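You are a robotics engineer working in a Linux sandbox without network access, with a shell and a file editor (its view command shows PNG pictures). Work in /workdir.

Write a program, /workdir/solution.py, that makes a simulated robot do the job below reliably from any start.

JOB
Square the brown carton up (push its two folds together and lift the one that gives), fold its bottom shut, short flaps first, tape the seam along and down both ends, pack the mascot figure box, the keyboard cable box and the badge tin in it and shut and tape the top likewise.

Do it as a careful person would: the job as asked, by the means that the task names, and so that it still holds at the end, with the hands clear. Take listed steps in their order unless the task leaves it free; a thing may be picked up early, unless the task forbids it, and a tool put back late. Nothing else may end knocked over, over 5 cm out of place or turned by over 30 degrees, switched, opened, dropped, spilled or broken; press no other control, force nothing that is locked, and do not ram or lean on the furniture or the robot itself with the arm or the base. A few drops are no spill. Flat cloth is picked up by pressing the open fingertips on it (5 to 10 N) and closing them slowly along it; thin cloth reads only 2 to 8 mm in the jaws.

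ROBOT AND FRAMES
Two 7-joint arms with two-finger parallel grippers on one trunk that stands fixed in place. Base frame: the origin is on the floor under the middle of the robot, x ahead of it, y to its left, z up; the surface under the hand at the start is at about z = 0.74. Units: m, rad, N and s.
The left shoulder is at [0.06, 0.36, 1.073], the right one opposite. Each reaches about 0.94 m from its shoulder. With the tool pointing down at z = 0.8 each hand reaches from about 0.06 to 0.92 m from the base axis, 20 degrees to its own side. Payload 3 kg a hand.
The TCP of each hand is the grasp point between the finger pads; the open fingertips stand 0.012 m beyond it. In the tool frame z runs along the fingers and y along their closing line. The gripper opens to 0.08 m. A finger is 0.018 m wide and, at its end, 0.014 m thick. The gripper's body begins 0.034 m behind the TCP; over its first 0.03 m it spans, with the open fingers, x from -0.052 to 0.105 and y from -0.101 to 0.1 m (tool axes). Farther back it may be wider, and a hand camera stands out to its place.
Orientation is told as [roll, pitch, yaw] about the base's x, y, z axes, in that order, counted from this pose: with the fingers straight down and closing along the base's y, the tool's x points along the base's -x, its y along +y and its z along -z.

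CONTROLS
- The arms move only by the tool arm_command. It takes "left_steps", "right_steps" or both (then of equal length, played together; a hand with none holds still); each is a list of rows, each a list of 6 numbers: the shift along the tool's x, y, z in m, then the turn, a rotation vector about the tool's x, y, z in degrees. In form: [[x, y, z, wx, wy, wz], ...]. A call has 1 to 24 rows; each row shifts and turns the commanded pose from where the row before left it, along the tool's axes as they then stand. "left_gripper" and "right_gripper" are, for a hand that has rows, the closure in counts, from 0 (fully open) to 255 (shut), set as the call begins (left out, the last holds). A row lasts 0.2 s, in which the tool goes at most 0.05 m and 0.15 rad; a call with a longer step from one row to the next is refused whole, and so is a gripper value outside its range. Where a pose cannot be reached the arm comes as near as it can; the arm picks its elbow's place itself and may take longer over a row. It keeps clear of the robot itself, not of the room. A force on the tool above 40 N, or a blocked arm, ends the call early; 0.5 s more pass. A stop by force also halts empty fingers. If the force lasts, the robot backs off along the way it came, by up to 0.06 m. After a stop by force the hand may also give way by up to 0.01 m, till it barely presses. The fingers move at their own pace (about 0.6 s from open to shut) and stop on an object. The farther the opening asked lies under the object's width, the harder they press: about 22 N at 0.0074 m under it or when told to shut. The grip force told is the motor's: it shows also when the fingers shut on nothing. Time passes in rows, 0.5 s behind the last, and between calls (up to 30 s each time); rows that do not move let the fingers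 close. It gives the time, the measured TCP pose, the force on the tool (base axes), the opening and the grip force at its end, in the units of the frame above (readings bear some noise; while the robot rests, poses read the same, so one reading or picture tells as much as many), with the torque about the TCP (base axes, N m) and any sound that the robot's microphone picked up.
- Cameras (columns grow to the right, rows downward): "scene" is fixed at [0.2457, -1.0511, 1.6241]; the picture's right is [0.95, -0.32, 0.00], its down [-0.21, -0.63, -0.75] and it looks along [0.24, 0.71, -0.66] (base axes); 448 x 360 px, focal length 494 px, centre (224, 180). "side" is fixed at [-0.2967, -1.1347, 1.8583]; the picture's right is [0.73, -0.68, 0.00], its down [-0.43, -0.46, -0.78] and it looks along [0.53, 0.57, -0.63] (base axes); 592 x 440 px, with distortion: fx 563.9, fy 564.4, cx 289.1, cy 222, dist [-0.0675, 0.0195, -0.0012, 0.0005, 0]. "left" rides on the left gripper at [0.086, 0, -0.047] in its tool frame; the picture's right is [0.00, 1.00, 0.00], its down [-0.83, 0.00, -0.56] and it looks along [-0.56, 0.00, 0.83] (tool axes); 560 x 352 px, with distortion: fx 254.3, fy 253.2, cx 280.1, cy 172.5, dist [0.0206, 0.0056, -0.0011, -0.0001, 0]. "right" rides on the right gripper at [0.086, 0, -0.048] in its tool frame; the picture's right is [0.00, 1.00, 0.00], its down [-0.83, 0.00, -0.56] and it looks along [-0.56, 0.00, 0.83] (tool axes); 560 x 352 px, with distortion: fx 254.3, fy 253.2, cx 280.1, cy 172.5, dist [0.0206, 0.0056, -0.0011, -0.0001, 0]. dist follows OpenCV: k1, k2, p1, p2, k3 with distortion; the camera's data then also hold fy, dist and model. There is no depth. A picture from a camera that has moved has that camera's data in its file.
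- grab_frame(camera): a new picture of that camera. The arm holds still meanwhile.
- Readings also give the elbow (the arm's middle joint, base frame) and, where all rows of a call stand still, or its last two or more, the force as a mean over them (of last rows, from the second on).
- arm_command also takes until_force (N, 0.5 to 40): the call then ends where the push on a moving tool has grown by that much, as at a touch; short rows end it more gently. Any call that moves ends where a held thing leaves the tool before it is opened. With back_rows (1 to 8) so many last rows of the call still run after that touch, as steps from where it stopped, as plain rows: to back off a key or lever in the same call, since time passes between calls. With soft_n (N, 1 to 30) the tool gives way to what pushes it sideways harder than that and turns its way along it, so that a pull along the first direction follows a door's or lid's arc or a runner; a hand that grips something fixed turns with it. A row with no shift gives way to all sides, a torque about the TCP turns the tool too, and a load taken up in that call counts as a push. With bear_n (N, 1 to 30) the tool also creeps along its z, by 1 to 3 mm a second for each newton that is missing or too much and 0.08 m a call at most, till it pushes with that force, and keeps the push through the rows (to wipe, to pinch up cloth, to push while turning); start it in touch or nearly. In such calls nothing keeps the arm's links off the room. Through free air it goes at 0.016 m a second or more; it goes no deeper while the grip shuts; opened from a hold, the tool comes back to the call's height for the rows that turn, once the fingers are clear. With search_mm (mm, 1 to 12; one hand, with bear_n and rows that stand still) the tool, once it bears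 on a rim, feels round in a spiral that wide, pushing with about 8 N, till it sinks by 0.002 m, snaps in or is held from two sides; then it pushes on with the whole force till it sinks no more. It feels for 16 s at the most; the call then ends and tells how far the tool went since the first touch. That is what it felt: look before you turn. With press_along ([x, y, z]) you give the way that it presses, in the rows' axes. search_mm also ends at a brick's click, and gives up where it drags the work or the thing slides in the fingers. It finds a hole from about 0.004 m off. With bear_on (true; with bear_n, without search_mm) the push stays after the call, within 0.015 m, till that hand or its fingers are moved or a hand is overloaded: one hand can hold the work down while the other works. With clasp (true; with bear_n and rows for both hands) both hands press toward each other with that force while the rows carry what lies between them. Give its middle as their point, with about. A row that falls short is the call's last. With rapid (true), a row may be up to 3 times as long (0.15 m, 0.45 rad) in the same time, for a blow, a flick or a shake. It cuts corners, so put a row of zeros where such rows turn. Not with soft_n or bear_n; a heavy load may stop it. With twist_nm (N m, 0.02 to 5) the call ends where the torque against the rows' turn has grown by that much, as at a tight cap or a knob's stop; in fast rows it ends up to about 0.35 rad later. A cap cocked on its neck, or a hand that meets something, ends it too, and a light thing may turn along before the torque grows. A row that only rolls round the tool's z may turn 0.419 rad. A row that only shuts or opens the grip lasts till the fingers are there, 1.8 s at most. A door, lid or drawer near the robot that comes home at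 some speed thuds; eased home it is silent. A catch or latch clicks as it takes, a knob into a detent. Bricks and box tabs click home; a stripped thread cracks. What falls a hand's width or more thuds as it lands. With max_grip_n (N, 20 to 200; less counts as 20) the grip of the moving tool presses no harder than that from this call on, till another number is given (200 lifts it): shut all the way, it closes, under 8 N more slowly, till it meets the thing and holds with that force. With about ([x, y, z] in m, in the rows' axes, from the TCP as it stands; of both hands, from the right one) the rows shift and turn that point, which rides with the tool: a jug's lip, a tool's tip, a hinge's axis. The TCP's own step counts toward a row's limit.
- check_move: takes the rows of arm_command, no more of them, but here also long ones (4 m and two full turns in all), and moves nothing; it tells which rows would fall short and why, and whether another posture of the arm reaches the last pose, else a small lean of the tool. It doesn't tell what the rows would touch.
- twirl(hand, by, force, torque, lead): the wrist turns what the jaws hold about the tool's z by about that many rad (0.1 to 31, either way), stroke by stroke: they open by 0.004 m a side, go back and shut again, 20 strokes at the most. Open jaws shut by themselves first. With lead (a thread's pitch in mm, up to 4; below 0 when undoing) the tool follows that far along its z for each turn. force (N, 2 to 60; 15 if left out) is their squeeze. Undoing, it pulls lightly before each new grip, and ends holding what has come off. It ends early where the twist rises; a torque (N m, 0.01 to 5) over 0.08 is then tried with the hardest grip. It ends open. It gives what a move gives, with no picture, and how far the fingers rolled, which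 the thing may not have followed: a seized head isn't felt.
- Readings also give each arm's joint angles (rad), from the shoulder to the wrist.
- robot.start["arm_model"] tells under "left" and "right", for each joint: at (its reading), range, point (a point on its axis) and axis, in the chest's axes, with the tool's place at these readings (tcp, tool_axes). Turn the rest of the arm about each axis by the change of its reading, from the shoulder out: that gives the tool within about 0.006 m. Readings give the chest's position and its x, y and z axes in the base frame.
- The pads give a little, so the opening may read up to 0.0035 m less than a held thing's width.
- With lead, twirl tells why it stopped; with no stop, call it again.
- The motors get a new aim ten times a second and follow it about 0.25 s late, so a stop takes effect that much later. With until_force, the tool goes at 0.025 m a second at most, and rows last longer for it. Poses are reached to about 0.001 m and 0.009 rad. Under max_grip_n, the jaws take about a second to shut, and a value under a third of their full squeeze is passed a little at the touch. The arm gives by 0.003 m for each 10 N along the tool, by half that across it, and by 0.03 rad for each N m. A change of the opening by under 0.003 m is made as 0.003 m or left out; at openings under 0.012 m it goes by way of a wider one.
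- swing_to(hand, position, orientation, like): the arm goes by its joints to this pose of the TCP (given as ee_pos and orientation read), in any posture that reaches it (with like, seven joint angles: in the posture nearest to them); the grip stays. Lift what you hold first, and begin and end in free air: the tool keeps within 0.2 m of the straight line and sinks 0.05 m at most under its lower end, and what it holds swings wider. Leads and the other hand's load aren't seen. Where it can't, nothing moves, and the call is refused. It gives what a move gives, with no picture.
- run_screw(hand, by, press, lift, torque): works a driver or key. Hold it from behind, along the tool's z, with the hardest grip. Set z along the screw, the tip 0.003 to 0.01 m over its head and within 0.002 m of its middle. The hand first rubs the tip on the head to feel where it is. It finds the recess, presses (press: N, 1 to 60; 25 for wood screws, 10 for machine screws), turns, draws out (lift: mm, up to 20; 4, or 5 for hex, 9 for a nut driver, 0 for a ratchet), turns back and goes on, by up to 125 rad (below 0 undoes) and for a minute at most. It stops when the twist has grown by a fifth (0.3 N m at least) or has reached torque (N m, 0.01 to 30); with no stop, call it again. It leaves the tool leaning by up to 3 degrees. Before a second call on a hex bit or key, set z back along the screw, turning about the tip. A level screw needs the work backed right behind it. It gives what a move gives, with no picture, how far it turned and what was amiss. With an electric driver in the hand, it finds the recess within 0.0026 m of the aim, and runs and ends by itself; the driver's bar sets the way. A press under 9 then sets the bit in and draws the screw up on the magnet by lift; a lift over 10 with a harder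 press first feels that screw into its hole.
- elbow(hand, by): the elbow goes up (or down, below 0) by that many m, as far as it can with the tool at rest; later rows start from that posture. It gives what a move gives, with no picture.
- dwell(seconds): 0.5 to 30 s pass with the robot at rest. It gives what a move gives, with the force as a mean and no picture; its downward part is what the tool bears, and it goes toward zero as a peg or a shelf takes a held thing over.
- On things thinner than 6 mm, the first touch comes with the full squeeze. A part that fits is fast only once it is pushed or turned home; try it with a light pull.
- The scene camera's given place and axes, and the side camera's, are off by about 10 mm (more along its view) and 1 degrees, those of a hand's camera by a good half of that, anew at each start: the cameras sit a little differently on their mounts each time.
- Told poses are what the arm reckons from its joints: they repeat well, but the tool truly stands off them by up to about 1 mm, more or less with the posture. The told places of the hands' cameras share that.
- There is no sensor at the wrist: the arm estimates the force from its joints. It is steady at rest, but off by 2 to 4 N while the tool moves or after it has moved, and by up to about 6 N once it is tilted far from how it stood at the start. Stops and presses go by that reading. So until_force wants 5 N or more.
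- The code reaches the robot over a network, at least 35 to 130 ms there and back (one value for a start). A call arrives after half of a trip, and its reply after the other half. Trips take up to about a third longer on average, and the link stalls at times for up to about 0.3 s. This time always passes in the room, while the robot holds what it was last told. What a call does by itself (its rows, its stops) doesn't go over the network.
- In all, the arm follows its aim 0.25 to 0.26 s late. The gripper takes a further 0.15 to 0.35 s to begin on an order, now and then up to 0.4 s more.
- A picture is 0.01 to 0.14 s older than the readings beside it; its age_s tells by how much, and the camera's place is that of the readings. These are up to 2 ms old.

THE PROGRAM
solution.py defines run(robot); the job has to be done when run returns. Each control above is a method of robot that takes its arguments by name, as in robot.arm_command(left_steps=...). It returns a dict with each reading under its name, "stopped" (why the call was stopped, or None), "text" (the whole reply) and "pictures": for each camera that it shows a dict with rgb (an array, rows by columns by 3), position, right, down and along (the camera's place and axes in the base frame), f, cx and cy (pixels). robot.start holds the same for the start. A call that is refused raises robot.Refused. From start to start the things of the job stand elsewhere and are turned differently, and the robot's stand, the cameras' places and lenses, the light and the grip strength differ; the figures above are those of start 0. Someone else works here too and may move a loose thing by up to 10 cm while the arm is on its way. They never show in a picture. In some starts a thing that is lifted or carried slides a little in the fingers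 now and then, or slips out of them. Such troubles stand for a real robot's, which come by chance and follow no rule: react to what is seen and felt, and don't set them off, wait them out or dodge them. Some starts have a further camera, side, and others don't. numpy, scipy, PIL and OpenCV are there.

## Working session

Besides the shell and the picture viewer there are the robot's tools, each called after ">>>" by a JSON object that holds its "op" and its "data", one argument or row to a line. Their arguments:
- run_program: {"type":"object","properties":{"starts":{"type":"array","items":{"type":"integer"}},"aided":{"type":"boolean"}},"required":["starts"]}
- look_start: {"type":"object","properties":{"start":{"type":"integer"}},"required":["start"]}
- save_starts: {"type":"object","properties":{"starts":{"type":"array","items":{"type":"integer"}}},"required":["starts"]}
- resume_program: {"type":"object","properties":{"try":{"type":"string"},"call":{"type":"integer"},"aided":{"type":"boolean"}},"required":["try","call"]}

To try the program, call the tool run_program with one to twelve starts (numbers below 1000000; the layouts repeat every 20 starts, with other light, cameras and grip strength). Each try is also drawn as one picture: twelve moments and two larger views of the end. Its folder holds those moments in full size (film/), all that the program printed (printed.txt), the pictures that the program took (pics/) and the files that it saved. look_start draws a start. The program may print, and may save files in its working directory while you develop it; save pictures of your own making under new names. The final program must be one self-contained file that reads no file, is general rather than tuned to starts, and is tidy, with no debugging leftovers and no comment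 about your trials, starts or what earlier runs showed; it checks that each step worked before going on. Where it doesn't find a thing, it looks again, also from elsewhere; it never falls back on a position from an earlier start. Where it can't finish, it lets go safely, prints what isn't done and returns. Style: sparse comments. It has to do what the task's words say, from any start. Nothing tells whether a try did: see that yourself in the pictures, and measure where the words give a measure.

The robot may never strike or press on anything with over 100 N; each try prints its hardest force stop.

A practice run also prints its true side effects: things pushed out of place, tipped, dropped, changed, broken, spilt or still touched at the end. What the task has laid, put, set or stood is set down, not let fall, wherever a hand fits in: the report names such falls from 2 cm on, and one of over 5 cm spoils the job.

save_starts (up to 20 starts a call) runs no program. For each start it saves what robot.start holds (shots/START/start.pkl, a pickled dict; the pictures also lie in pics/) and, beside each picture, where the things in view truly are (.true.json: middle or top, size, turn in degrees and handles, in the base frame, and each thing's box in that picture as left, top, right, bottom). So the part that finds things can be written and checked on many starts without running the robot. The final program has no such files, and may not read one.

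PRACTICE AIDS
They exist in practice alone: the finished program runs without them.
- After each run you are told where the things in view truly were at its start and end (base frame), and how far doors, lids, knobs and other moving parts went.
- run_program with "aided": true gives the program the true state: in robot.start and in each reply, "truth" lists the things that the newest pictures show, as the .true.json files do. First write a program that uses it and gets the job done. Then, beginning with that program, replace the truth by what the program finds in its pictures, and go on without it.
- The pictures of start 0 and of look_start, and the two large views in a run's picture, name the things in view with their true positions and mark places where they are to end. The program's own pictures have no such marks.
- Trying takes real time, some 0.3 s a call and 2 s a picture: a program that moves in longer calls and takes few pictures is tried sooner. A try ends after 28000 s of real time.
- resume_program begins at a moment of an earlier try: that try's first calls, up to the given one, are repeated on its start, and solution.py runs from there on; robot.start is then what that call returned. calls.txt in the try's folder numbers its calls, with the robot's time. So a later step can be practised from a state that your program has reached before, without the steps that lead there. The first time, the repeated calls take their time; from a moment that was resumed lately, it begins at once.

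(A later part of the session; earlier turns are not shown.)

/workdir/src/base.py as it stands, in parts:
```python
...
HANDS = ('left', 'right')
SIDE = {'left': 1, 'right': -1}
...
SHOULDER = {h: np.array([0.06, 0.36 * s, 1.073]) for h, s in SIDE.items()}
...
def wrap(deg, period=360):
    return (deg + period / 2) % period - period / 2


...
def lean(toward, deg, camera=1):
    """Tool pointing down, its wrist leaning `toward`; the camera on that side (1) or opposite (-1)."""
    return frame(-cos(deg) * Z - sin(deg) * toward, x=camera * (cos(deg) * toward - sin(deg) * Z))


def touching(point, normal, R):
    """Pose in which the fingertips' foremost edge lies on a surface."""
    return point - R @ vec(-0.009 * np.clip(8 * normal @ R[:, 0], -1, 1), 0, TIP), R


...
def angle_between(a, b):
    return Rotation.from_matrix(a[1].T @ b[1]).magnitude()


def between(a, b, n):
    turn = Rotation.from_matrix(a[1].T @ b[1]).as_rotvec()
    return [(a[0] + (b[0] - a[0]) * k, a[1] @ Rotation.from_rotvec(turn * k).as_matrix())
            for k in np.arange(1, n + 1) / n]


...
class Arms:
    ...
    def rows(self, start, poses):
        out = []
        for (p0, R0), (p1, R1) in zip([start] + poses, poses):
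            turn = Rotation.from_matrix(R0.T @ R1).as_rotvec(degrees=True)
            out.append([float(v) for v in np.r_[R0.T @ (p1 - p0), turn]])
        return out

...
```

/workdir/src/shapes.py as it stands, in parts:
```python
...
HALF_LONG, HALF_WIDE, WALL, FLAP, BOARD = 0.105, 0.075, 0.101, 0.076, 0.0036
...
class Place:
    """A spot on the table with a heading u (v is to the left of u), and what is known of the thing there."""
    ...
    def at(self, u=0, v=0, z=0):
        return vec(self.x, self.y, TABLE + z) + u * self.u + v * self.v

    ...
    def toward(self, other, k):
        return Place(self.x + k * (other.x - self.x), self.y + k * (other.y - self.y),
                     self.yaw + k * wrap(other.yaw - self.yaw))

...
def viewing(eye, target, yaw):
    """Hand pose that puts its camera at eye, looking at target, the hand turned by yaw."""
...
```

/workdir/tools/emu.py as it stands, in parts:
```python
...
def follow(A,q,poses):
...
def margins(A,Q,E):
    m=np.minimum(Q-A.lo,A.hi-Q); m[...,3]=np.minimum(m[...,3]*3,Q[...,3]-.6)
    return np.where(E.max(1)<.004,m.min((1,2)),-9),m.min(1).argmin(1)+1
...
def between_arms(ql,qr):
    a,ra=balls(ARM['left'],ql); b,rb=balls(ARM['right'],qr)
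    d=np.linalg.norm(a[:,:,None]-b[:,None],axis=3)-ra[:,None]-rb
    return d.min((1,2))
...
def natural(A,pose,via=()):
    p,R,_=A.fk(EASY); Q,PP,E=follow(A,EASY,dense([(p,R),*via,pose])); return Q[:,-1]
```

```bash
cd /workdir && cat tools/g.sh tools/w.sh; ls tools; grep -n "TROUBLE\|STOP" runs/078_start27/notes.txt | cut -c1-420 | head -20; echo; grep -n "TROUBLE\|STOP" runs/078_start35/notes.txt | cut -c1-420 | head -12; for s in 24 32; do echo; grep -n "TROUBLE\|STOP" runs/078_start$s/notes.txt | cut -c1-320 | head -12; done
```

```text
#!/bin/bash
# g.sh run pattern [cols]: matching notes, without forces/truth unless cols given
for d in runs/$1*; do echo "== $d"; grep -E "$2" $d/notes.txt | { if [ -z "$3" ]; then sed -e 's/ | t=.*//'; else sed -e 's/ q\[.*//' | cut -c1-$3; fi; } | sed -e 's/  */ /g' -e 's/\[ /[/g' -e 's/\. / /g' -e 's/\.\]/]/g' | cut -c1-${3:-130}; done
#!/bin/bash
# w.sh run from to: notes between two calls, with right joints
awk -v a=$2 -v b=$3 '$1>=a && $1<=b && $2!="share" && $2!="ring"' runs/$1*/notes.txt | sed -e 's/ | t=[0-9]* F\[[^]]*\]/ F/' -e 's/ C\[\([^]]*\)\] \([-0-9.]*\).* q\[[^]]*\]/ C\2 q/' -e 's/  */ /g' -e 's/\[ /[/g' -e 's/\. / /g' -e 's/\.\]/]/g' -e 's/rip[rip, ]*rip/R/' -e 's/; the commanded[^[]*//' -e 's/hand out of reach, approached as far as the arm can//' | cut -c1-${4:-150}
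at.py
ba0.py
base.py
clear.py
corner.py
crop.py
data.py
e1.py
e2.py
e3.py
ed.py
emu.py
env.py
evbox.py
evgun.py
g.sh
g0.py
g1.py
geo.py
gunq.py
gunq2.py
gunq3.py
gunq4.py
homes.json
homes.py
ik1.py
ik2.py
last.py
lay.py
map.py
mm.sh
mock.py
mont.py
moves.py
n.sh
penv.py
plan0.py
q.sh
r11.py
reach.py
reach10.py
reach2.py
reach3.py
reach4.py
reach5.py
reach6.py
reach7.py
reach8.py
reach9.py
res.sh
sc1.py
sc10.py
sc11.py
sc12.py
sc13.py
sc14.py
sc2.py
sc3.py
sc4.py
sc5.py
sc6.py
sc7.py
sc8.py
sc9.py
w.sh
89:204 TROUBLE the held thing left the tool | t=317 F[ 1. -2. -1.][-1. -2. -1.] C[0.437, -0.262, 0.866] -57.0 90 backB=52 backT=1 backW=90 frontB=52 frontT=1 leftB=87 leftT=0 leftW=90 rightB=87 rightT=0 rightW=90 q[ 0.9  0.2  0.1  2.   0.   0.8 -0.1] [-0.4 -0.4 -0.   2.4 -0.   1.1 -0.7]
129:284 TROUBLE the held thing left the tool | t=455 F[ 1. -2. -1.][ 1. -1. -0.] C[0.44, -0.269, 0.866] -57.0 90 backB=90 backT=1 backW=90 frontB=90 frontT=1 leftB=90 leftT=0 leftW=90 rightB=90 rightT=0 rightW=90 q[ 0.8  0.1  0.1  2.1  0.   0.8 -0.1] [-0.4 -0.4 -0.   2.4 -0.   1.1 -0.7]
136:301 STOP None ['left hand out of reach, approached as far as the arm canrow 4 (row 4: the arm is stretched; short by 0.012 m and 0.0 rad)'] | t=482 F[-0. -2. -1.][-1.  0.  1.] C[0.424, -0.1, 0.866] -146.0 90 backB=90 backT=1 backW=90 frontB=90 frontT=1 leftB=90 leftT=2 leftW=90 rightB=90 rightT=0 rightW=90 q[ 0.4  1.2  0.7  0.5 -0.2  1.7 -1.8] [-0.6 -1.1  0.8  3.   1.2  1.  -1.3]
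137:301 TROUBLE left hand out of reach, approached as far as the arm can | t=482 F[-0. -2. -1.][-1.  0.  1.] C[0.424, -0.1, 0.866] -146.0 90 backB=90 backT=1 backW=90 frontB=90 frontT=1 leftB=90 leftT=2 leftW=90 rightB=90 rightT=0 rightW=90 q[ 0.4  1.2  0.7  0.5 -0.2  1.7 -1.8] [-0.6 -1.1  0.8  3.   1.2  1.  -1.3]
138:304 STOP None ['left hand out of reach, approached as far as the arm canrow 1 (row 1: the arm is stretched; short by 0.007 m and 0.0 rad)'] | t=485 F[-0. -1. -0.][-1.  0.  0.] C[0.424, -0.1, 0.866] -146.0 90 backB=90 backT=1 backW=90 frontB=90 frontT=1 leftB=90 leftT=2 leftW=90 rightB=90 rightT=0 rightW=90 q[ 0.4  1.2  0.7  0.5 -0.2  1.7 -1.8] [-0.6 -1.1  0.7  3.   1.1  1.1 -1.3]
139:305 STOP None ['left hand out of reach, approached as far as the arm canrow 1 (row 1: the arm is stretched; short by 0.033 m and 0.0 rad)'] | t=486 F[ 1. -1. -2.][-0. -0.  0.] C[0.424, -0.1, 0.866] -146.0 90 backB=90 backT=1 backW=90 frontB=90 frontT=1 leftB=90 leftT=2 leftW=90 rightB=90 rightT=0 rightW=90 q[ 0.4  1.1  0.6  0.6 -0.1  1.6 -1.8] [-0.6 -1.2  0.7  3.   1.   1.1 -1.2]
140:306 STOP None ['left hand out of reach, approached as far as the arm canrow 1 (row 1: the arm is stretched; short by 0.026 m and 0.0 rad)'] | t=487 F[ 1. -0. -3.][-0.  1.  0.] C[0.424, -0.1, 0.866] -146.0 90 backB=90 backT=1 backW=90 frontB=90 frontT=1 leftB=90 leftT=2 leftW=90 rightB=90 rightT=0 rightW=90 q[ 0.4  1.1  0.6  0.5 -0.1  1.7 -1.8] [-0.6 -1.2  0.6  2.9  1.   1.2 -1.2]
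141:306 TROUBLE left hand out of reach, approached as far as the arm can | t=487 F[ 1. -0. -3.][-0.  1.  0.] C[0.424, -0.1, 0.866] -146.0 90 backB=90 backT=1 backW=90 frontB=90 frontT=1 leftB=90 leftT=2 leftW=90 rightB=90 rightT=0 rightW=90 q[ 0.4  1.1  0.6  0.5 -0.1  1.7 -1.8] [-0.6 -1.2  0.6  2.9  1.   1.2 -1.2]
142:309 STOP None ['left hand out of reach, approached as far as the arm canrow 1 (row 1: the arm is stretched; short by 0.007 m and 0.0 rad)'] | t=490 F[ 2. -1. -2.][-3.  1.  0.] C[0.424, -0.1, 0.866] -146.0 90 backB=90 backT=1 backW=90 frontB=90 frontT=1 leftB=90 leftT=2 leftW=90 rightB=90 rightT=0 rightW=90 q[ 0.4  1.1  0.5  0.5 -0.1  1.7 -1.8] [-0.6 -1.2  0.6  2.9  1.   1.2 -1.2]
143:310 STOP None ['left hand out of reach, approached as far as the arm canrow 1 (row 1: the arm is stretched; short by 0.021 m and 0.0 rad)'] | t=491 F[ 2. -2. -2.][-2. -0.  1.] C[0.424, -0.1, 0.866] -146.0 90 backB=90 backT=1 backW=90 frontB=90 frontT=1 leftB=90 leftT=2 leftW=90 rightB=90 rightT=0 rightW=90 q[ 0.5  1.1  0.5  0.5 -0.1  1.7 -1.8] [-0.6 -1.2  0.6  2.9  1.   1.2 -1.2]
144:311 STOP None ['left hand out of reach, approached as far as the arm canrow 1 (row 1: the arm is stretched; short by 0.018 m and 0.0 rad)'] | t=491 F[ 2. -2. -2.][-1. -0.  0.] C[0.424, -0.1, 0.866] -146.0 90 backB=90 backT=1 backW=90 frontB=90 frontT=1 leftB=90 leftT=2 leftW=90 rightB=90 rightT=0 rightW=90 q[ 0.5  1.1  0.5  0.5 -0.1  1.7 -1.8] [-0.6 -1.2  0.6  2.9  1.   1.2 -1.2]
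145:311 TROUBLE left hand out of reach, approached as far as the arm can | t=491 F[ 2. -2. -2.][-1. -0.  0.] C[0.424, -0.1, 0.866] -146.0 90 backB=90 backT=1 backW=90 frontB=90 frontT=1 leftB=90 leftT=2 leftW=90 rightB=90 rightT=0 rightW=90 q[ 0.5  1.1  0.5  0.5 -0.1  1.7 -1.8] [-0.6 -1.2  0.6  2.9  1.   1.2 -1.2]
146:314 STOP None ['left hand out of reach, approached as far as the arm canrow 1 (row 1: the arm is stretched; short by 0.007 m and 0.0 rad)'] | t=494 F[ 3. -3. -2.][-1. -0.  2.] C[0.424, -0.1, 0.866] -146.0 90 backB=90 backT=1 backW=90 frontB=90 frontT=1 leftB=90 leftT=2 leftW=90 rightB=90 rightT=0 rightW=90 q[ 0.5  1.1  0.5  0.5 -0.   1.7 -1.8] [-0.6 -1.2  0.5  2.9  0.9  1.2 -1.2]
147:315 STOP None ['left hand out of reach, approached as far as the arm canrow 1 (row 1: the arm is stretched; short by 0.031 m and 0.0 rad)'] | t=495 F[ 3. -2. -1.][-2. -0.  3.] C[0.424, -0.1, 0.866] -146.0 90 backB=90 backT=1 backW=90 frontB=90 frontT=1 leftB=90 leftT=2 leftW=90 rightB=90 rightT=0 rightW=90 q[ 0.5  1.1  0.5  0.4 -0.   1.8 -1.8] [-0.6 -1.2  0.6  2.9  0.9  1.2 -1.2]

19:24 STOP None ['left hand out of reach, approached as far as the arm canrow 3 (row 3: the arm would meet the other arm; short by 0.004 m and 0.017 rad)'] | t=32 F[-2.  0.  0.][ 1.  1. -0.] C[0.398, -0.161, 0.742] -6.0 0 backB=0 backT=0 backW=178 frontB=0 frontT=0 leftB=0 leftT=0 leftW=2 rightB=-0 rightT=-0 q[ 0.7  0.4  0.2  2.1 -0.1  0.6  0.2] [ 0.2  0.2  0.1  2.4 -0.   0.5 -2.1]
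20:24 TROUBLE left hand out of reach, approached as far as the arm can | t=32 F[-2.  0.  0.][ 1.  1. -0.] C[0.398, -0.161, 0.742] -6.0 0 backB=0 backT=0 backW=178 frontB=0 frontT=0 leftB=0 leftT=0 leftW=2 rightB=-0 rightT=-0 q[ 0.7  0.4  0.2  2.1 -0.1  0.6  0.2] [ 0.2  0.2  0.1  2.4 -0.   0.5 -2.1]
21:28 STOP None ['left hand out of reach, approached as far as the arm canrow 1 (row 1: the arm would meet the other arm; short by 0.033 m and 0.0 rad)'] | t=37 F[-1. -1.  0.][ 1.  2. -0.] C[0.398, -0.161, 0.742] -6.0 0 backB=0 backT=0 backW=178 frontB=0 frontT=0 leftB=0 leftT=0 leftW=2 rightB=-0 rightT=-0 q[ 0.8  0.3  0.1  2.1 -0.   0.7  0.2] [ 0.2  0.1  0.1  2.4 -0.   0.7 -2.1]
22:29 STOP None ['left hand out of reach, approached as far as the arm canrow 2 (row 2: the arm would meet the other arm; short by 0.022 m and 0.0 rad)'] | t=38 F[-0. -1.  1.][1. 1. 0.] C[0.398, -0.161, 0.742] -6.0 0 backB=0 backT=0 backW=178 frontB=0 frontT=0 leftB=0 leftT=0 leftW=2 rightB=-0 rightT=-0 q[ 0.6  0.2  0.3  2.1 -0.1  0.9  0.2] [ 0.2 -0.1  0.1  2.3  0.   0.9 -2.1]
23:29 TROUBLE left hand out of reach, approached as far as the arm can | t=38 F[-0. -1.  1.][1. 1. 0.] C[0.398, -0.161, 0.742] -6.0 0 backB=0 backT=0 backW=178 frontB=0 frontT=0 leftB=0 leftT=0 leftW=2 rightB=-0 rightT=-0 q[ 0.6  0.2  0.3  2.1 -0.1  0.9  0.2] [ 0.2 -0.1  0.1  2.3  0.   0.9 -2.1]
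24:33 STOP None ['left hand out of reach, approached as far as the arm canrow 1 (row 1: the arm would meet the other arm; short by 0.023 m and 0.0 rad)'] | t=43 F[1. 1. 1.][-0.  1. -1.] C[0.398, -0.161, 0.742] -6.0 0 backB=0 backT=0 backW=178 frontB=0 frontT=0 leftB=0 leftT=0 leftW=2 rightB=-0 rightT=-0 q[ 0.6  0.1  0.3  2.1 -0.   1.   0.2] [ 0.2 -0.1  0.1  2.2  0.   1.  -2.1]
25:34 STOP None ['left hand out of reach, approached as far as the arm canrow 1 (row 1: the arm would meet the other arm; short by 0.012 m and 0.0 rad)'] | t=44 F[-1.  1.  1.][ 0.  1. -1.] C[0.398, -0.161, 0.742] -6.0 0 backB=0 backT=0 backW=178 frontB=0 frontT=0 leftB=0 leftT=0 leftW=2 rightB=-0 rightT=-0 q[ 0.6  0.1  0.3  2.  -0.   1.   0.2] [ 0.2 -0.1  0.1  2.2  0.   1.  -2.1]
26:34 TROUBLE left hand out of reach, approached as far as the arm can | t=44 F[-1.  1.  1.][ 0.  1. -1.] C[0.398, -0.161, 0.742] -6.0 0 backB=0 backT=0 backW=178 frontB=0 frontT=0 leftB=0 leftT=0 leftW=2 rightB=-0 rightT=-0 q[ 0.6  0.1  0.3  2.  -0.   1.   0.2] [ 0.2 -0.1  0.1  2.2  0.   1.  -2.1]
120:287 TROUBLE the tape gun is not seen | t=388 F[-1.  0. -1.][ 1.  0. -1.] C[0.427, -0.233, 0.866] -57.0 90 backB=52 backT=1 backW=90 frontB=52 frontT=1 leftB=87 leftT=0 leftW=90 rightB=87 rightT=-0 rightW=90 q[ 0.5  0.  -0.4  1.7  0.1  1.5 -1.7] [-0.1  0.1 -0.2  1.6  0.1  1.5 -2.1]
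139:355 TROUBLE the tape gun is not seen | t=460 F[-1.  0.  1.][ 1. -0. -0.] C[0.427, -0.233, 0.866] -57.0 90 backB=52 backT=1 backW=90 frontB=52 frontT=1 leftB=87 leftT=0 leftW=90 rightB=87 rightT=-0 rightW=90 q[ 0.5  0.  -0.4  1.7  0.1  1.5 -1.7] [-0.1  0.1 -0.2  1.6  0.1  1.5 -2.1]
158:423 TROUBLE the tape gun is not seen | t=533 F[-2.  0.  1.][ 3.  1. -0.] C[0.427, -0.233, 0.866] -57.0 90 backB=52 backT=1 backW=90 frontB=52 frontT=1 leftB=87 leftT=0 leftW=90 rightB=87 rightT=-0 rightW=90 q[ 0.5  0.  -0.4  1.7  0.1  1.5 -1.7] [-0.1  0.1 -0.2  1.6  0.1  1.5 -2.1]
177:491 TROUBLE the tape gun is not seen | t=605 F[-1.  0.  0.][1. 1. 0.] C[0.427, -0.233, 0.866] -57.0 90 backB=52 backT=1 backW=90 frontB=52 frontT=1 leftB=87 leftT=0 leftW=90 rightB=87 rightT=-0 rightW=90 q[ 0.5  0.  -0.4  1.7  0.1  1.5 -1.7] [-0.1  0.1 -0.2  1.6  0.1  1.5 -2.1]

93:221 TROUBLE the held thing left the tool | t=350 F[1. 1. 1.][-0.  0. -0.] C[0.428, -0.172, 0.866] -57.0 90 backB=52 backT=1 backW=90 frontB=52 frontT=1 leftB=87 leftT=0 leftW=90 rightB=87 rightT=0 rightW=90 q[ 0.2 -0.1 -0.1  2.   0.1  1.3 -1.7] [-0.4 -0.4 -0.   2.4 -0.   1.1 -0.7]
121:281 TROUBLE the held thing left the tool | t=450 F[1. 1. 1.][-1.  1. -1.] C[0.429, -0.17, 0.866] -57.0 90 backB=52 backT=1 backW=90 frontB=52 frontT=1 leftB=87 leftT=0 leftW=90 rightB=87 rightT=0 rightW=90 q[ 0.8 -0.   0.   2.2  0.1  0.7 -0.2] [-0.4 -0.4 -0.   2.4 -0.   1.1 -0.7]
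146:322 STOP stopped in row 2 (left hand): the force on the tool passed its limit at 40 N (the readings are from after the stop); the commanded pose is now the measured one [] | t=515 F[-1.  1. -0.][ 0. -0. -1.] C[0.431, -0.169, 0.866] -57.0 90 backB=90 backT=2 backW=90 frontB=90 frontT=1 leftB=90 leftT=0 leftW=90 righ
162:361 TROUBLE the held thing left the tool | t=588 F[0. 1. 0.][-0.  1. -1.] C[0.431, -0.169, 0.866] -57.0 90 backB=90 backT=1 backW=90 frontB=90 frontT=1 leftB=90 leftT=0 leftW=90 rightB=90 rightT=0 rightW=90 q[ 0.8 -0.2  0.   2.4  0.1  0.7 -0.3] [-0.4 -0.4 -0.   2.4 -0.   1.1 -0.7]

97:228 TROUBLE the tape gun is not back in its place | t=345 F[3. 3. 3.][-0. -0. -0.] C[0.417, -0.195, 0.866] -57.0 90 backB=52 backT=1 backW=90 frontB=52 frontT=1 leftB=87 leftT=0 leftW=90 rightB=87 rightT=-0 rightW=90 q[ 0.2 -0.1 -0.1  2.   0.1  1.3 -1.7] [-0.4  0.8  0.2  1.4  0.2  1.2  0.8]
155:357 TROUBLE the held thing left the tool | t=549 F[1. 0. 2.][-2.  1.  1.] C[0.415, -0.193, 0.866] -57.0 90 backB=52 backT=1 backW=90 frontB=52 frontT=1 leftB=87 leftT=0 leftW=90 rightB=87 rightT=-0 rightW=90 q[ 0.8 -0.   0.1  2.2  0.1  0.7 -0.2] [-0.4 -0.4 -0.   2.4 -0.   1.1 -0.7]
```

```bash
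cd /workdir && cat tools/emu.py; cat tools/env.py; cat tools/penv.py
```

```text
exec(open('tools/env.py').read())
def spinv(ax,a):
    K=np.array([[0,-ax[2],ax[1]],[ax[2],0,-ax[0]],[-ax[1],ax[0],0]]); return np.eye(3)+np.sin(a)[:,None,None]*K+(1-np.cos(a))[:,None,None]*(K@K)
def jacv(A,q):
    n=len(q); R=np.tile(np.eye(3),(n,1,1)); t=np.zeros((n,3)); P=[];W=[]
    for i in range(7):
        p=R@A.pt[i]+t; W.append(R@A.ax[i]); P.append(p); R=R@spinv(A.ax[i],q[:,i]-A.at[i]); t=p-R@A.pt[i]
    tcp=R@A.tcp+t; W=np.stack(W,1); P=np.stack(P,1)
    return np.concatenate([np.cross(W,tcp[:,None]-P),W],2).transpose(0,2,1),tcp,R@A.R,P
def dense(poses,step=.03,ang=.1):
    out=[poses[0]]
    for a,b in zip(poses,poses[1:]):
        out+=between(a,b,max(1,int(np.ceil(max(np.linalg.norm(b[0]-a[0])/step,Rotation.from_matrix(a[1].T@b[1]).magnitude()/ang)))))
    return out
def follow(A,q,poses):
    q=np.atleast_2d(q).copy(); Q=[];PP=[];E=[]
    for p,R in poses:
        for it in range(5):
            J,tcp,Rq,P=jacv(A,q); e=np.concatenate([p-tcp,Rotation.from_matrix(R@Rq.transpose(0,2,1)).as_rotvec()],1)
            Ji=J.transpose(0,2,1)@np.linalg.inv(J@J.transpose(0,2,1)+1e-5*np.eye(6)); dq=(Ji@e[...,None])[...,0]
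            push=np.maximum(0,A.lo+.3-q)-np.maximum(0,q-A.hi+.3); push[:,3]=0
            if it>=2 and (it==4 or not push.any()) and np.abs(e).max()<1e-3: break
            if it<3:
                nl=push-(Ji@(J@push[...,None]))[...,0]; dq+=nl*np.minimum(.6,.05/(np.linalg.norm(nl,axis=1,keepdims=True)+1e-9))
            q+=dq*np.minimum(1,.3/(np.abs(dq).max(1,keepdims=True)+1e-9))
        Q.append(q.copy()); PP.append(np.concatenate([P,tcp[:,None]],1)); E.append(np.linalg.norm(e,axis=1))
    return np.stack(Q,1),np.stack(PP,1),np.stack(E,1)
def margins(A,Q,E):
    m=np.minimum(Q-A.lo,A.hi-Q); m[...,3]=np.minimum(m[...,3]*3,Q[...,3]-.6)
    return np.where(E.max(1)<.004,m.min((1,2)),-9),m.min(1).argmin(1)+1
def hold(roller,f,phi,ug,beta,cam):
    u,v=-cos(phi)*Z-sin(phi)*f,sin(phi)*Z-cos(phi)*f; w=np.cross(u,v)
    return roller+(ug-.1415)*u+.033*v,frame(sin(beta)*u-cos(beta)*w,y=v*cam)
def tpath(b,end,ug,beta,cam,d=1):
    K=[(-.16,.05,-20),(-.14,-.055,-44),(-.116,-.055,-44),(-.116,0,-40),(-.105,.01,-25),(-.07,.01,-10),(.04,.01,15),(.1,.01,40),(.116,0,52),(.116,-.078,52),(.116,-.078,36),(.15,-.07,36),(.15,.04,15)]
    return dense([hold(b.at(s*d,0,RIM[end]+.006+h),b.u*d,f,ug,beta,cam) for s,h,f in K])
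def balls(A,q):
    """sphere centres (n,k,3) and radii of an arm"""
    J,tcp,R,P=jacv(A,q); z=R[:,:,2]; out=[];rad=[]
    def seg(a,b,r,n):
        for k in np.linspace(0,1,n): out.append(a+(b-a)*k); rad.append(r)
    seg(P[:,1],P[:,2],.07,5); seg(P[:,3],P[:,3],.075,1); a5=J[:,3:,4]; seg(P[:,3],P[:,4]-.25*a5,.065,3); seg(P[:,4]-.2*a5,P[:,4],.06,4)
    a6=J[:,3:,5]; seg(P[:,4]-.04*a6,P[:,4]+.05*a6,.055,2)
    seg(tcp-.26*z,tcp-.13*z,.05,4); seg(tcp-.067*z-.075*R[:,:,1],tcp-.067*z+.075*R[:,:,1],.036,5); seg(tcp-.058*z+.09*R[:,:,0],tcp,.022,1)
    return np.stack(out,1),np.array(rad)
def between_arms(ql,qr):
    a,ra=balls(ARM['left'],ql); b,rb=balls(ARM['right'],qr)
    d=np.linalg.norm(a[:,:,None]-b[:,None],axis=3)-ra[:,None]-rb
    return d.min((1,2))
def to_body(A,q):
    a,r=balls(A,q); a,r=a[:,8:],r[8:]; d=[]
    for c,rr,top in (((.06,.36),.075,1.1),((.06,-.36),.075,1.1),((-.18,0),.025,1.7)):
        d.append(np.hypot(np.hypot(a[...,0]-c[0],a[...,1]-c[1]),np.maximum(a[...,2]-top,0))-rr-r)
    return np.min(d,0).min(1)
EASY=vec(0,0,0,2.2,0,1,0)
def natural(A,pose,via=()):
    p,R,_=A.fk(EASY); Q,PP,E=follow(A,EASY,dense([(p,R),*via,pose])); return Q[:,-1]
import sys,pickle,json,glob; sys.path.insert(0,'tools')
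exec(open('src/base.py').read()+open('src/shapes.py').read()+open('src/view.py').read()+open('src/sight.py').read()+open('src/steps.py').read()); Rot=Rotation
exec(open('exp/kin.py').read()); np.set_printoptions(precision=2,suppress=True,linewidth=170)
ST=pickle.load(open('shots/15/start.pkl','rb')); ARM={h:Arm(ST,h) for h in HANDS}
import sys,os,pickle,time; sys.path.insert(0,'tools')
from data import *
def note(*a): pass
for f in ('base','shapes','view','sight'):
    if os.path.exists(f'src/{f}.py'): exec(compile(open(f'src/{f}.py').read(),f'src/{f}.py','exec'))
np.set_printoptions(precision=2,suppress=True,linewidth=170)
def survey_run(s): return Run(os.path.basename(glob.glob(f'runs/04[789]_start{s}')[0]))
def raw_views(R,ks): return [View(R.cam(k),R.picture(k),getattr(R,"widths",{}).get(k,.08)) for k in ks]
import lay
def P(t): return Place(*t['centre'][:2],t['yaw'])
def true_layout(s):
    T=lay.things(s); t=T['brown carton inside']; l=T.get('carton leaflet')
    return dict(flat=Place(*t['top'][:2],t['yaw']).moved(.075,.045),gun=P(T['red tape gun']),tray=P(T['keyboard cable box']),foot=l and P(l).moved(0,-.0965),edge=lay.edge(s),**{n:P(T[n]) for n in ITEMS})
def mounted_views(R,ks,e=None):
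    e=e or pickle.load(open(R.d+'/mount.pkl','rb')); V=raw_views(R,ks)
    for v in V: v.eye,v.axes=v.mounted(e[v.hand])
    return V
NOTES=[]
def note(*a): NOTES.append(a)
class Data(Run):
    def __init__(s,name):
        Run.__init__(s,name); V=raw_views(s,sorted(s.files)[:10]); f=s.d+'/mount.pkl'
        if not os.path.exists(f): pickle.dump(mount_errors(V),open(f,'wb'))
        s.e=pickle.load(open(f,'rb')); s.tt={h:table_tint([v for v in V if v.hand==h]) for h in HANDS}
    def views(s,ks):
        V=raw_views(s,ks)
        for v in V: v.correct(s.e[v.hand],s.tt[v.hand])
        return V
def err(p,t,per=360):
    if t is None or p is None: return 'n/a'
    d=p.at()-t.at(); return f'{d@t.u*1000:4.1f},{d@t.v*1000:4.1f},{wrap(p.yaw-t.yaw,per):4.1f}'
def draw(v,lines,faces):
    im=v.rgb.copy(); i,p=stations(lines,.004); P=points_on(lines,i,p); q=np.round(v.project(P[v.sees(P,faces)])).astype(int); im[q[:,1],q[:,0]]=(0,255,255); return im
def draw(v,lines,faces,pad=25,scale=2):
    i,p=stations(lines,.006); P=points_on(lines,i,p); s=v.sees(P,faces); P=P[s]; q=v.project(P)
    _,e,f=v.edges_near(P,directions(lines)[i][s],2); good=f&(np.linalg.norm(e-q,axis=1)<1.5)
    im=cv2.resize(v.rgb,None,fx=scale,fy=scale,interpolation=cv2.INTER_CUBIC); Q=np.round((q+.5)*scale-.5).astype(int)
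    for (x,y),g in zip(Q,good): im[y:y+2,x:x+2]=(0,255,255) if g else (255,0,255)
    lo=np.maximum(Q.min(0)-pad,0); hi=Q.max(0)+pad; return im[lo[1]:hi[1],lo[0]:hi[0]]
```

```bash
cd /workdir && tools/w.sh 078_start24 300 330 200; python3 - <<'E'
import json,numpy as np
np.set_printoptions(precision=3,suppress=True,linewidth=170)
for l in open('runs/078_start24/rows.jsonl'):
    r=json.loads(l)
    if 314<=r[0]<=324:
        a=r[2]; print(r[0],r[1],{k:(np.array(v).sum(0),len(v)) if 'steps' in k else v for k,v in a.items()})
E
grep -n "STOP" runs/078_start32/notes.txt | cut -c1-300; grep -i "force" runs/078_start32/printed.txt | head; grep -n -i "limit" runs/078_start32/calls.txt | head -5
```

```text
304 wrist [0.2 0.1 -0.4 2.7 2.2 0.2 0.6] F[-2 1 0] C-57.0 q [0.2 0.1 -0.4 2.7 2.2 0.2 0.6]
306 DROP AT 35 F[0 0 1] C-57.0 q [0.2 0.3 -0.4 2.7 2.4 0.3 0.5]
307 HOLD 0 [25.6 1.1 -0 -0 ] true [27.2 4.4 2.1] F[0 0 1] C-57.0 q [0.2 0.3 -0.4 2.7 2.4 0.3 0.5]
311 HOLD 2 [27.6 3 0 0.2] true [27.9 3 2 ] F[-1 1 -4] C-57.0 q [-0 -0.1 -0.1 2.3 1.6 0.8 -1.6]
312 roll [-137 -48 -48] thud [0.6 -0.5 0 ] F[1 2 -3] C-57.0 q [-0.1 0.3 -0.2 2.2 1.7 1.2 -1.5]
313 roll [-114 -30 -48] rip [1.7 -4.5 -0.2] F[6 -4 -5] C-57.0 q [-0.1 0.2 -0.2 2.3 1.7 1.1 -1.6]
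314 roll [-114 1 -42] R [2.1 -3.9 0.3] F[5 -5 -4] C-57.0 q [-0 0.1 -0.2 2.3 1.7 1 -1.5]
315 roll [-105 5.5 -22 ] R [0.7 -1.4 0.4] F[0 0 1] C-57.0 q [0 -0.2 -0.1 2.5 1.7 0.7 -1.7]
316 roll [-98 3.5 -19 ] R [1 -1.2 1.9] F[3 0 4] C-57.0 q [0.1 -0.2 -0 2.5 1.8 0.7 -1.7]
317 roll [-50 3.5 -18 ] R [1.6 -2.2 2 ] F[2 -1 4] C-57.0 q [0.1 -0.3 0 2.6 1.9 0.6 -1.8]
319 roll [30 3.5 -18 ] R [1.4 -1.2 2 ] F[1 -1 4] C-57.0 q [0.2 -0.4 0.2 2.6 2.1 0.4 -1.8]
322 STOP stopped in row 2 (left hand): the force on the tool passed its limit at 40 N (the readings are from after the stop)[] F[0 -0 -1] C-57.0 q [0.2 -0.4 0.1 2.6 1.7 0.5 -1.6]
323 DROPPED [549.9 -223 1131.6] 0.027 F[-1 0 0] C-57.0 q [0.2 -0.4 0.1 2.6 1.8 0.5 -1.6]
327 HOLD 0 None true [33.5 -13.6 -90.4] F[0 -1 0] C-57.0 q [0.1 0 -0.3 2.7 2.3 0.2 0.6]
329 laid [-31.4 -25.2 35.1] F[-1 -1 1] C-57.0 q [0.1 0.3 -0.3 2.7 2.4 0.4 0.4]
314 arm_command {'right_steps': (array([-0.02 ,  0.042, -0.011,  2.777,  0.   , -5.319]), 7)}
315 arm_command {'right_steps': (array([ -0.007,   0.072,  -0.004,   9.257,  -0.   , -17.729]), 20)}
316 arm_command {'right_steps': (array([ 0.003,  0.015,  0.001,  1.388,  0.   , -2.659]), 4)}
317 arm_command {'right_steps': (array([ 0.015,  0.048,  0.008,  0.463, -0.   , -0.886]), 9)}
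318 arm_command {'left_steps': (array([ 0.04 ,  0.   , -0.012,  0.   ,  0.   ,  0.   ]), 8)}
319 arm_command {'right_steps': (array([ 0.024,  0.075,  0.013,  0.   ,  0.   , -0.   ]), 8)}
320 arm_command {'right_steps': (array([-0.031, -0.009, -0.016,  0.   ,  0.   ,  0.   ]), 2)}
321 arm_command {'right_steps': (array([-0.029, -0.024, -0.015, -0.926,  0.   ,  1.773]), 2)}
322 arm_command {'right_steps': (array([0., 0., 0., 0., 0., 0.]), 9), 'right_gripper': 140}
323 arm_command {'right_steps': (array([0., 0., 0., 0., 0., 0.]), 4), 'right_gripper': 255}
324 arm_command {'left_steps': (array([ 0.019, -0.   , -0.138,  0.   ,  0.   ,  0.   ]), 4)}
```

```bash
cd /workdir && tools/w.sh 078_start27 284 302 220; tools/g.sh 076 "taping|home " | awk '/==/{print;next}{print}' | head -70 | cut -c1-70 | paste - - - | cut -c1-200
```

```text
284 TROUBLE the held thing left the tool F[1 -1 -0] C-57.0 q [-0.4 -0.4 -0 2.4 -0 1.1 -0.7]
293 SPOT carton (0.507,-0.228,123) err -2,-2,0.2 F[0 -1 -0] C-57.0 q [-0.1 -0.3 -0 2.3 -0 1.2 -1.5]
293 taping (0.510,-0.230,123) 0.033 0.030 F[0 -1 -0] C-57.0 q [-0.1 -0.3 -0 2.3 -0 1.2 -1.5]
293 tape 1.000 1.000 F[0 -1 -0] C-57.0 q [-0.1 -0.3 -0 2.3 -0 1.2 -1.5]
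293 taping (0.510,-0.230,123) 0.033 0.030 F[0 -1 -0] C-57.0 q [-0.1 -0.3 -0 2.3 -0 1.2 -1.5]
299 turned [4.2 2.8 1.1] [-1.7 -1.2 -0.4] F[-7 -5 1] C-146.0 q [-0.2 -0.2 0.6 2.9 1.6 0.2 -1.7]
301 STOP None ['left row 4 (row 4: the arm is stretched; short by 0.012 m and 0.0 rad)'] F[-1 0 1] C-146.0 q [-0.6 -1.1 0.8 3 1.2 1 -1.3]
301 TROUBLE left  F[-1 0 1] C-146.0 q [-0.6 -1.1 0.8 3 1.2 1 -1.3]
== runs/076_start32	44 home (0.521,-0.163,94) 0.029 -0.120	59 home (0.521,-0.163,94) 0.029 0.029
73 home (0.521,-0.163,94) 0.029 0.026	104 taping (0.475,-0.147,123) 0.018 -0.002	118 taping (0.475,-0.147,123) 0.018 0.016
165 taping (0.475,-0.147,123) 0.018 0.018	207 taping (0.475,-0.147,123) 0.018 0.017	296 home (0.521,-0.163,94) 0.029 -0.019
311 home (0.521,-0.163,94) 0.029 0.029	337 home (0.521,-0.163,94) 0.029 0.028	363 home (0.521,-0.163,94) 0.029 0.030
389 home (0.474,-0.187,91) 0.031 0.030	403 home (0.474,-0.187,91) 0.031 0.022	435 taping (0.475,-0.147,123) 0.017 -0.002
449 taping (0.475,-0.147,123) 0.017 0.011	496 taping (0.475,-0.147,123) 0.017 0.011	538 taping (0.475,-0.147,123) 0.017 0.017
== runs/076_start33	57 home (0.474,-0.154,91) 0.029 -0.226	72 home (0.474,-0.154,91) 0.029 0.024
86 home (0.474,-0.154,91) 0.029 0.024	117 taping (0.487,-0.149,123) 0.033 0.014	131 taping (0.487,-0.149,123) 0.033 0.039
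178 taping (0.487,-0.149,123) 0.033 0.039	206 taping (0.487,-0.137,123) 0.038 0.031	296 home (0.474,-0.154,91) 0.029 0.001
311 home (0.474,-0.154,91) 0.029 0.027	338 home (0.474,-0.154,91) 0.029 0.027	365 home (0.474,-0.154,91) 0.029 0.027
404 home (0.485,-0.142,88) 0.030 0.027	418 home (0.485,-0.142,88) 0.030 0.027	450 taping (0.498,-0.114,123) 0.032 0.018
464 taping (0.498,-0.114,123) 0.032 0.028	511 taping (0.498,-0.114,123) 0.031 0.028	539 taping (0.498,-0.114,123) 0.031 0.024
580 taping (0.498,-0.114,123) 0.031 0.025	580 taping (0.498,-0.114,123) 0.031 0.025	== runs/076_start34
57 home (0.533,-0.146,91) 0.032 -0.176	72 home (0.533,-0.146,91) 0.032 0.026	86 home (0.533,-0.146,91) 0.032 0.024
117 taping (0.533,-0.165,123) 0.033 0.005	131 taping (0.545,-0.165,123) 0.045 0.040	178 taping (0.545,-0.165,123) 0.045 0.040
206 taping (0.533,-0.141,123) 0.033 0.033	295 home (0.533,-0.146,91) 0.032 0.020	321 home (0.533,-0.146,91) 0.032 0.020
347 home (0.533,-0.146,91) 0.032 0.019	373 home (0.533,-0.146,91) 0.032 0.019	387 home (0.533,-0.146,91) 0.032 0.020
419 taping (0.533,-0.177,123) 0.030 0.007	433 taping (0.533,-0.177,123) 0.030 0.031	480 taping (0.533,-0.177,123) 0.030 0.030
508 taping (0.533,-0.153,123) 0.033 0.023	== runs/076_start37	44 home (0.485,-0.187,91) 0.030 -0.204
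59 home (0.485,-0.187,91) 0.030 0.029	73 home (0.485,-0.187,91) 0.030 0.031	104 taping (0.498,-0.182,123) 0.033 0.014
118 taping (0.510,-0.171,123) 0.033 0.038	165 taping (0.510,-0.171,123) 0.033 0.037	193 taping (0.498,-0.171,123) 0.032 0.018
282 home (0.485,-0.187,91) 0.030 -0.022	297 home (0.485,-0.187,91) 0.030 0.030	323 home (0.485,-0.187,91) 0.030 0.030
350 home (0.485,-0.187,91) 0.030 0.030	376 home (0.485,-0.187,91) 0.030 0.030	390 home (0.485,-0.187,91) 0.030 0.030
422 taping (0.498,-0.182,123) 0.034 0.017		
```

```bash
cd /workdir && cat > /tmp/a.py <<'E'
exec(open('tools/emu.py').read())
import json
def span(h,pose):
    p,R=pose; arm=p-0.207*R[:,2]-SHOULDER[h]; return np.hypot(arm@R[:,2],np.linalg.norm(np.cross(arm,R[:,2]))-0.088)
def rowsof(run): return [json.loads(l) for l in open(f'runs/{run}/rows.jsonl')]
def replay(r,h):
    p,R,_=ARM[h].fk(np.array(r[3][h])); out=[]
    for row in r[2].get(h+'_steps',[]):
        p=p+R@row[:3]; R=R@Rotation.from_rotvec(row[3:],degrees=True).as_matrix(); out.append((p,R))
    return out
for run,ks in (('078_start27',(300,301,304)),('078_start35',(23,24,28,29))):
  for r in rowsof(run):
    if r[0] in ks:
        for h in HANDS:
            o=replay(r,h)
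            if not o: continue
            p,R,_=ARM[h].fk(np.array(r[4][h]))
            print(run,r[0],h,len(o),'end miss',(p-o[-1][0])*1000,round(angle_between((p,R),o[-1]),3),'spans',np.round([span(h,q) for q in o],3).tolist(),'reached',round(span(h,(p,R)),3))
        print('  between',between_arms(np.array([r[4]['left']]),np.array([r[4]['right']])))
E
python3 /tmp/a.py; tools/g.sh 07[346] "slide|flat " | cut -c1-80 | awk '/==/{printf "\n%s ",substr($2,6); next} /slide/{printf "-> %s ",$3} / flat \(/{printf "%s ",$3}'
```

```text
078_start27 300 left 3 end miss [-4.98 -2.59 -0.82] 0.006 spans [0.699, 0.701, 0.702] reached 0.7
078_start27 300 right 3 end miss [1.92 1.21 0.47] 0.005 spans [0.195, 0.191, 0.188] reached 0.189
  between [0.22]
078_start27 301 left 10 end miss [ 89.67 -69.93  -9.74] 0.728 spans [0.702, 0.705, 0.713, 0.723, 0.694, 0.664, 0.633, 0.602, 0.572, 0.544] reached 0.719
078_start27 301 right 10 end miss [-93.81  67.32  -0.15] 0.731 spans [0.186, 0.186, 0.181, 0.182, 0.201, 0.222, 0.249, 0.277, 0.306, 0.335] reached 0.182
  between [0.29]
078_start27 304 left 4 end miss [-10.12  -5.12 -36.26] 0.003 spans [0.722, 0.725, 0.728, 0.731] reached 0.719
078_start27 304 right 4 end miss [  7.26   4.86 -28.1 ] 0.003 spans [0.185, 0.188, 0.191, 0.195] reached 0.184
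  between [0.29]
078_start35 24 left 3 end miss [-0.3   2.25  3.03] 0.015 spans [0.458, 0.47, 0.484] reached 0.483
078_start35 24 right 3 end miss [0.54 0.08 1.07] 0.006 spans [0.402, 0.405, 0.412] reached 0.412
  between [0.02]
078_start35 28 left 5 end miss [  -0.43    0.1  -175.67] 0.002 spans [0.488, 0.494, 0.503, 0.514, 0.528] reached 0.484
078_start35 28 right 5 end miss [  -0.24   -0.28 -144.63] 0.001 spans [0.416, 0.424, 0.434, 0.447, 0.463] reached 0.416
  between [0.02]
078_start35 29 left 4 end miss [   0.12    0.01 -109.94] 0.002 spans [0.489, 0.498, 0.511, 0.527] reached 0.493
078_start35 29 right 4 end miss [  0.81   0.52 -71.4 ] 0.002 spans [0.424, 0.434, 0.447, 0.463] reached 0.435
  between [0.02]

073_start20 (0.516,-0.250,-90) -> (0.611,-0.254,-101) (0.608,-0.253,-100) -> (0.622,-0.242,-100) (0.621,-0.242,-100) 
073_start22 (0.415,-0.151,-90) -> (0.370,-0.149,-85) (0.373,-0.149,-85) 
073_start27 (0.530,-0.275,-78) -> (0.478,-0.264,-75) (0.479,-0.264,-75) 
073_start30 (0.482,-0.100,-104) 
073_start35 (0.472,-0.167,-7) -> (0.388,-0.241,-52) (0.385,-0.242,-50) -> (0.365,-0.241,-75) (0.386,-0.242,-50) -> (0.365,-0.241,-75) (0.364,-0.241,-75) -> (0.365,-0.230,-75) (0.368,-0.228,-74) 
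073_start36 (0.504,-0.097,-76) -> (0.420,-0.090,-70) (0.418,-0.090,-71) 
074_start20 (0.516,-0.251,-90) -> (0.611,-0.266,-105) (0.610,-0.266,-105) -> (0.616,-0.242,-105) (0.615,-0.243,-105) 
074_start21 (0.523,-0.114,-105) 
074_start23 (0.518,-0.187,-70) 
074_start24 (0.417,-0.190,-87) -> (0.417,-0.164,-85) (0.417,-0.164,-85) 
074_start25 (0.427,-0.210,-100) -> (0.482,-0.194,-95) (0.484,-0.195,-95) 
074_start26 (0.533,-0.255,-114) 
074_start28 (0.429,-0.192,-76) 
074_start29 (0.431,-0.258,-104) 
074_start31 (0.608,-0.110,-32) -> (0.565,-0.131,-66) (0.569,-0.130,-66) -> (0.555,-0.131,-75) (0.554,-0.131,-73) 
074_start35 (0.473,-0.167,-7) -> (0.365,-0.229,-52) (0.362,-0.230,-51) -> (0.365,-0.264,-63) (0.365,-0.265,-63) -> (0.365,-0.229,-75) (0.368,-0.229,-75) 
076_start32 (0.408,-0.236,-94) 
076_start33 (0.540,-0.147,-96) -> (0.465,-0.154,-107) (0.468,-0.153,-107) 
076_start34 (0.532,-0.218,-102) -> (0.526,-0.211,-105) (0.527,-0.211,-105) 
076_start37 (0.490,-0.214,-91) 
076_start38 (0.478,-0.145,-83) -> (0.470,-0.142,-75) (0.471,-0.143,-75) 
076_start39 (0.475,-0.163,-90) -> (0.477,-0.178,-80) (0.481,-0.176,-80) 
076_start43 (0.523,-0.187,-69) 
076_start46 (0.533,-0.258,-115) 
076_start50 (0.479,-0.099,-104) 
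076_start51 (0.607,-0.110,-32) -> (0.560,-0.130,-66) (0.562,-0.130,-65) -> (0.556,-0.124,-75) (0.556,-0.124,-75) 
```

```bash
cd /workdir && cat >> /tmp/a.py <<'E'
for r in rowsof('078_start27'):
    if 294<=r[0]<=301:
        print(r[0],r[1],[(ARM[h].fk(np.array(r[4][h]))[0].round(3).tolist(),ARM[h].fk(np.array(r[4][h]))[1][:,2].round(2).tolist()) for h in HANDS])
E
python3 /tmp/a.py | tail -8; grep -E "^29[3-9] |^30[01] " runs/078_start27/notes.txt | cut -c1-200; git log --oneline 2>/dev/null | head -3; grep -n "quarters" -A3 runs/078_start27/*.py 2>/dev/null | head; ls runs/078_start27
```

```text
294 swing_to [([0.418, -0.093, 1.081], [0.23, -0.35, -0.91]), ([0.51, -0.387, 1.112], [-0.03, -0.0, -1.0])]
295 swing_to [([0.418, -0.093, 1.08], [0.23, -0.35, -0.91]), ([0.596, -0.363, 1.08], [-0.24, 0.36, -0.9])]
296 arm_command [([0.418, -0.092, 0.992], [0.23, -0.35, -0.91]), ([0.596, -0.362, 0.992], [-0.23, 0.36, -0.91])]
297 arm_command [([0.432, -0.114, 0.893], [0.23, -0.35, -0.91]), ([0.582, -0.342, 0.893], [-0.23, 0.36, -0.91])]
298 arm_command [([0.44, -0.127, 0.89], [0.23, -0.35, -0.91]), ([0.573, -0.33, 0.893], [-0.23, 0.35, -0.91])]
299 arm_command [([0.614, -0.162, 0.893], [-0.35, -0.23, -0.91]), ([0.41, -0.296, 0.892], [0.35, 0.23, -0.91])]
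300 arm_command [([0.619, -0.158, 0.893], [-0.35, -0.23, -0.91]), ([0.402, -0.301, 0.892], [0.35, 0.23, -0.91])]
301 arm_command [([0.641, -0.143, 0.993], [-0.35, -0.23, -0.91]), ([0.375, -0.319, 1.002], [0.35, 0.23, -0.91])]
293 share bottom 0.832 [ 0.2 88.  88.  87.1 91.5] | t=463 F[ 2. -1. -1.][ 0. -1. -0.] C[0.44, -0.269, 0.866] -57.0 90 backB=90 backT=1 backW=90 frontB=90 frontT=1 leftB=90 leftT=0 leftW=90 rightB=90 r
293 SPOT carton (0.507,-0.228,123) err -2,-2,0.2 | t=463 F[ 2. -1. -1.][ 0. -1. -0.] C[0.44, -0.269, 0.866] -57.0 90 backB=90 backT=1 backW=90 frontB=90 frontT=1 leftB=90 leftT=0 leftW=90 rightB=90 ri
293 taping (0.510,-0.230,123) 0.033 0.030 | t=463 F[ 2. -1. -1.][ 0. -1. -0.] C[0.44, -0.269, 0.866] -57.0 90 backB=90 backT=1 backW=90 frontB=90 frontT=1 leftB=90 leftT=0 leftW=90 rightB=90 rightT=0 
293 tape 1.000 1.000 | t=463 F[ 2. -1. -1.][ 0. -1. -0.] C[0.44, -0.269, 0.866] -57.0 90 backB=90 backT=1 backW=90 frontB=90 frontT=1 leftB=90 leftT=0 leftW=90 rightB=90 rightT=0 rightW=90 q[0.8 0.  0
293 taping (0.510,-0.230,123) 0.033 0.030 | t=463 F[ 2. -1. -1.][ 0. -1. -0.] C[0.44, -0.269, 0.866] -57.0 90 backB=90 backT=1 backW=90 frontB=90 frontT=1 leftB=90 leftT=0 leftW=90 rightB=90 rightT=0 
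299 turned [4.2 2.8 1.1] [-1.7 -1.2 -0.4] | t=479 F[ 7.  2. -1.][-7. -5.  1.] C[0.425, -0.1, 0.866] -146.0 90 backB=90 backT=1 backW=90 frontB=90 frontT=1 leftB=90 leftT=2 leftW=90 rightB=90 rightT=0 
301 STOP None ['left hand out of reach, approached as far as the arm canrow 4 (row 4: the arm is stretched; short by 0.012 m and 0.0 rad)'] | t=482 F[-0. -2. -1.][-1.  0.  1.] C[0.424, -0.1, 0.866] -1
301 TROUBLE left hand out of reach, approached as far as the arm can | t=482 F[-0. -2. -1.][-1.  0.  1.] C[0.424, -0.1, 0.866] -146.0 90 backB=90 backT=1 backW=90 frontB=90 frontT=1 leftB=90 leftT=2 l
1195:        quarters = round((80 - box.yaw - turn / 2) / 90)
1196:        start, half = box.moved(turn=90 * quarters), FACE if quarters % 2 else END
1197-        stop = Place(goal.x, goal.y, start.yaw + turn)
1198-
1199-        def hands(place, *offsets):
calls.txt
film
film.png
looks.jsonl
notes.txt
pics
printed.txt
rows.jsonl
solution.py
state_foldB.pkl
state_square.pkl
state_survey.pkl
state_tapeB.pkl
truth.jsonl
```

```bash
cd /workdir && cat > /tmp/b.py <<'E'
exec(open('tools/emu.py').read())
def onf(spot,height,r,sl=0): return {h: touching(spot.at(-r*s,0,2*BOARD+height),Z,lean(-s*spot.u,sl)) for h,s in SIDE.items()}
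for name,flat,goal in (('15a',Place(.472,-.167,-7),Place(.388,-.241,-52)),('15b',Place(.385,-.242,-50),Place(.365,-.241,-75)),('11',Place(.608,-.11,-32),Place(.565,-.131,-66)),('0',Place(.516,-.25,-90),Place(.611,-.254,-101)),('2',Place(.415,-.151,-90),Place(.37,-.149,-85)),('x',Place(.42,-.1,-130),Place(.4,-.12,-90))):
    turn=wrap(goal.yaw-flat.yaw)
    for r,sl in ((.1,0),(.1,10)):
      out=[]
      for k in (1,.75,.5):
        y0=-90-turn/2+abs(turn)*(k-.5); start=Place(flat.x,flat.y,y0); end=Place(goal.x,goal.y,y0+turn)
        spot=Place(flat.x,flat.y,np.clip(flat.yaw,-115,-65)); Q={};M=[]
        for h,s in SIDE.items():
            look=viewing(spot.at(-0.24*s,0,0.27),spot.at(-0.07*s),spot.yaw+90-90*s)
            q=natural(ARM[h],look)
            path=[look]+between(look,onf(start,.1,r,sl)[h],6)+between(onf(start,.1,r,sl)[h],onf(start,0,r,sl)[h],3)+[onf(start.toward(end,t),0,r,sl)[h] for t in np.linspace(0,1,8)]+between(onf(end,0,r,sl)[h],onf(end,.3,r,sl)[h],6)
            Q[h],_,E=follow(ARM[h],q,path); M.append(round(float(margins(ARM[h],Q[h],E)[0][0]),2))
        out.append((round(y0),round(float(between_arms(Q['left'][0],Q['right'][0]).min()),3),M))
      print(name,r,sl,out)
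E
python3 /tmp/b.py
```

```text
15a 0.1 0 [(-45, -0.015, [1.0, 0.26]), (-56, -0.001, [0.97, 0.08]), (-68, 0.018, [0.93, -0.09])]
15a 0.1 10 [(-45, 0.017, [0.78, 0.33]), (-56, 0.025, [0.76, 0.15]), (-68, 0.043, [0.78, 0.05])]
15b 0.1 0 [(-65, -0.015, [1.02, 0.05]), (-71, -0.009, [1.01, -0.05]), (-78, -0.001, [0.99, -0.15])]
15b 0.1 10 [(-65, 0.019, [0.81, 0.09]), (-71, 0.023, [0.81, -0.03]), (-78, 0.028, [0.82, -0.15])]
11 0.1 0 [(-56, 0.011, [0.94, 0.9]), (-64, 0.027, [0.91, 0.88]), (-73, 0.036, [0.87, 0.85])]
11 0.1 10 [(-56, 0.035, [0.87, 0.86]), (-64, 0.051, [0.89, 0.8]), (-73, 0.066, [0.86, 0.73])]
0 0.1 0 [(-79, -0.002, [0.41, 0.82]), (-82, 0.003, [0.37, 0.81]), (-84, 0.009, [0.33, 0.8])]
0 0.1 10 [(-79, 0.023, [0.6, 0.92]), (-82, 0.027, [0.56, 0.9]), (-84, 0.032, [0.52, 0.88])]
2 0.1 0 [(-90, -0.005, [0.9, 0.34]), (-91, -0.003, [0.91, 0.32]), (-92, -0.001, [0.91, 0.3])]
2 0.1 10 [(-90, 0.032, [0.66, 0.33]), (-91, 0.033, [0.67, 0.3]), (-92, 0.034, [0.68, 0.28])]
x 0.1 0 [(-90, -0.024, [0.85, 0.38]), (-100, -0.022, [0.85, 0.38]), (-110, -0.018, [0.85, 0.38])]
x 0.1 10 [(-90, 0.017, [0.59, 0.38]), (-100, 0.016, [0.59, 0.37]), (-110, 0.02, [0.61, 0.33])]
```

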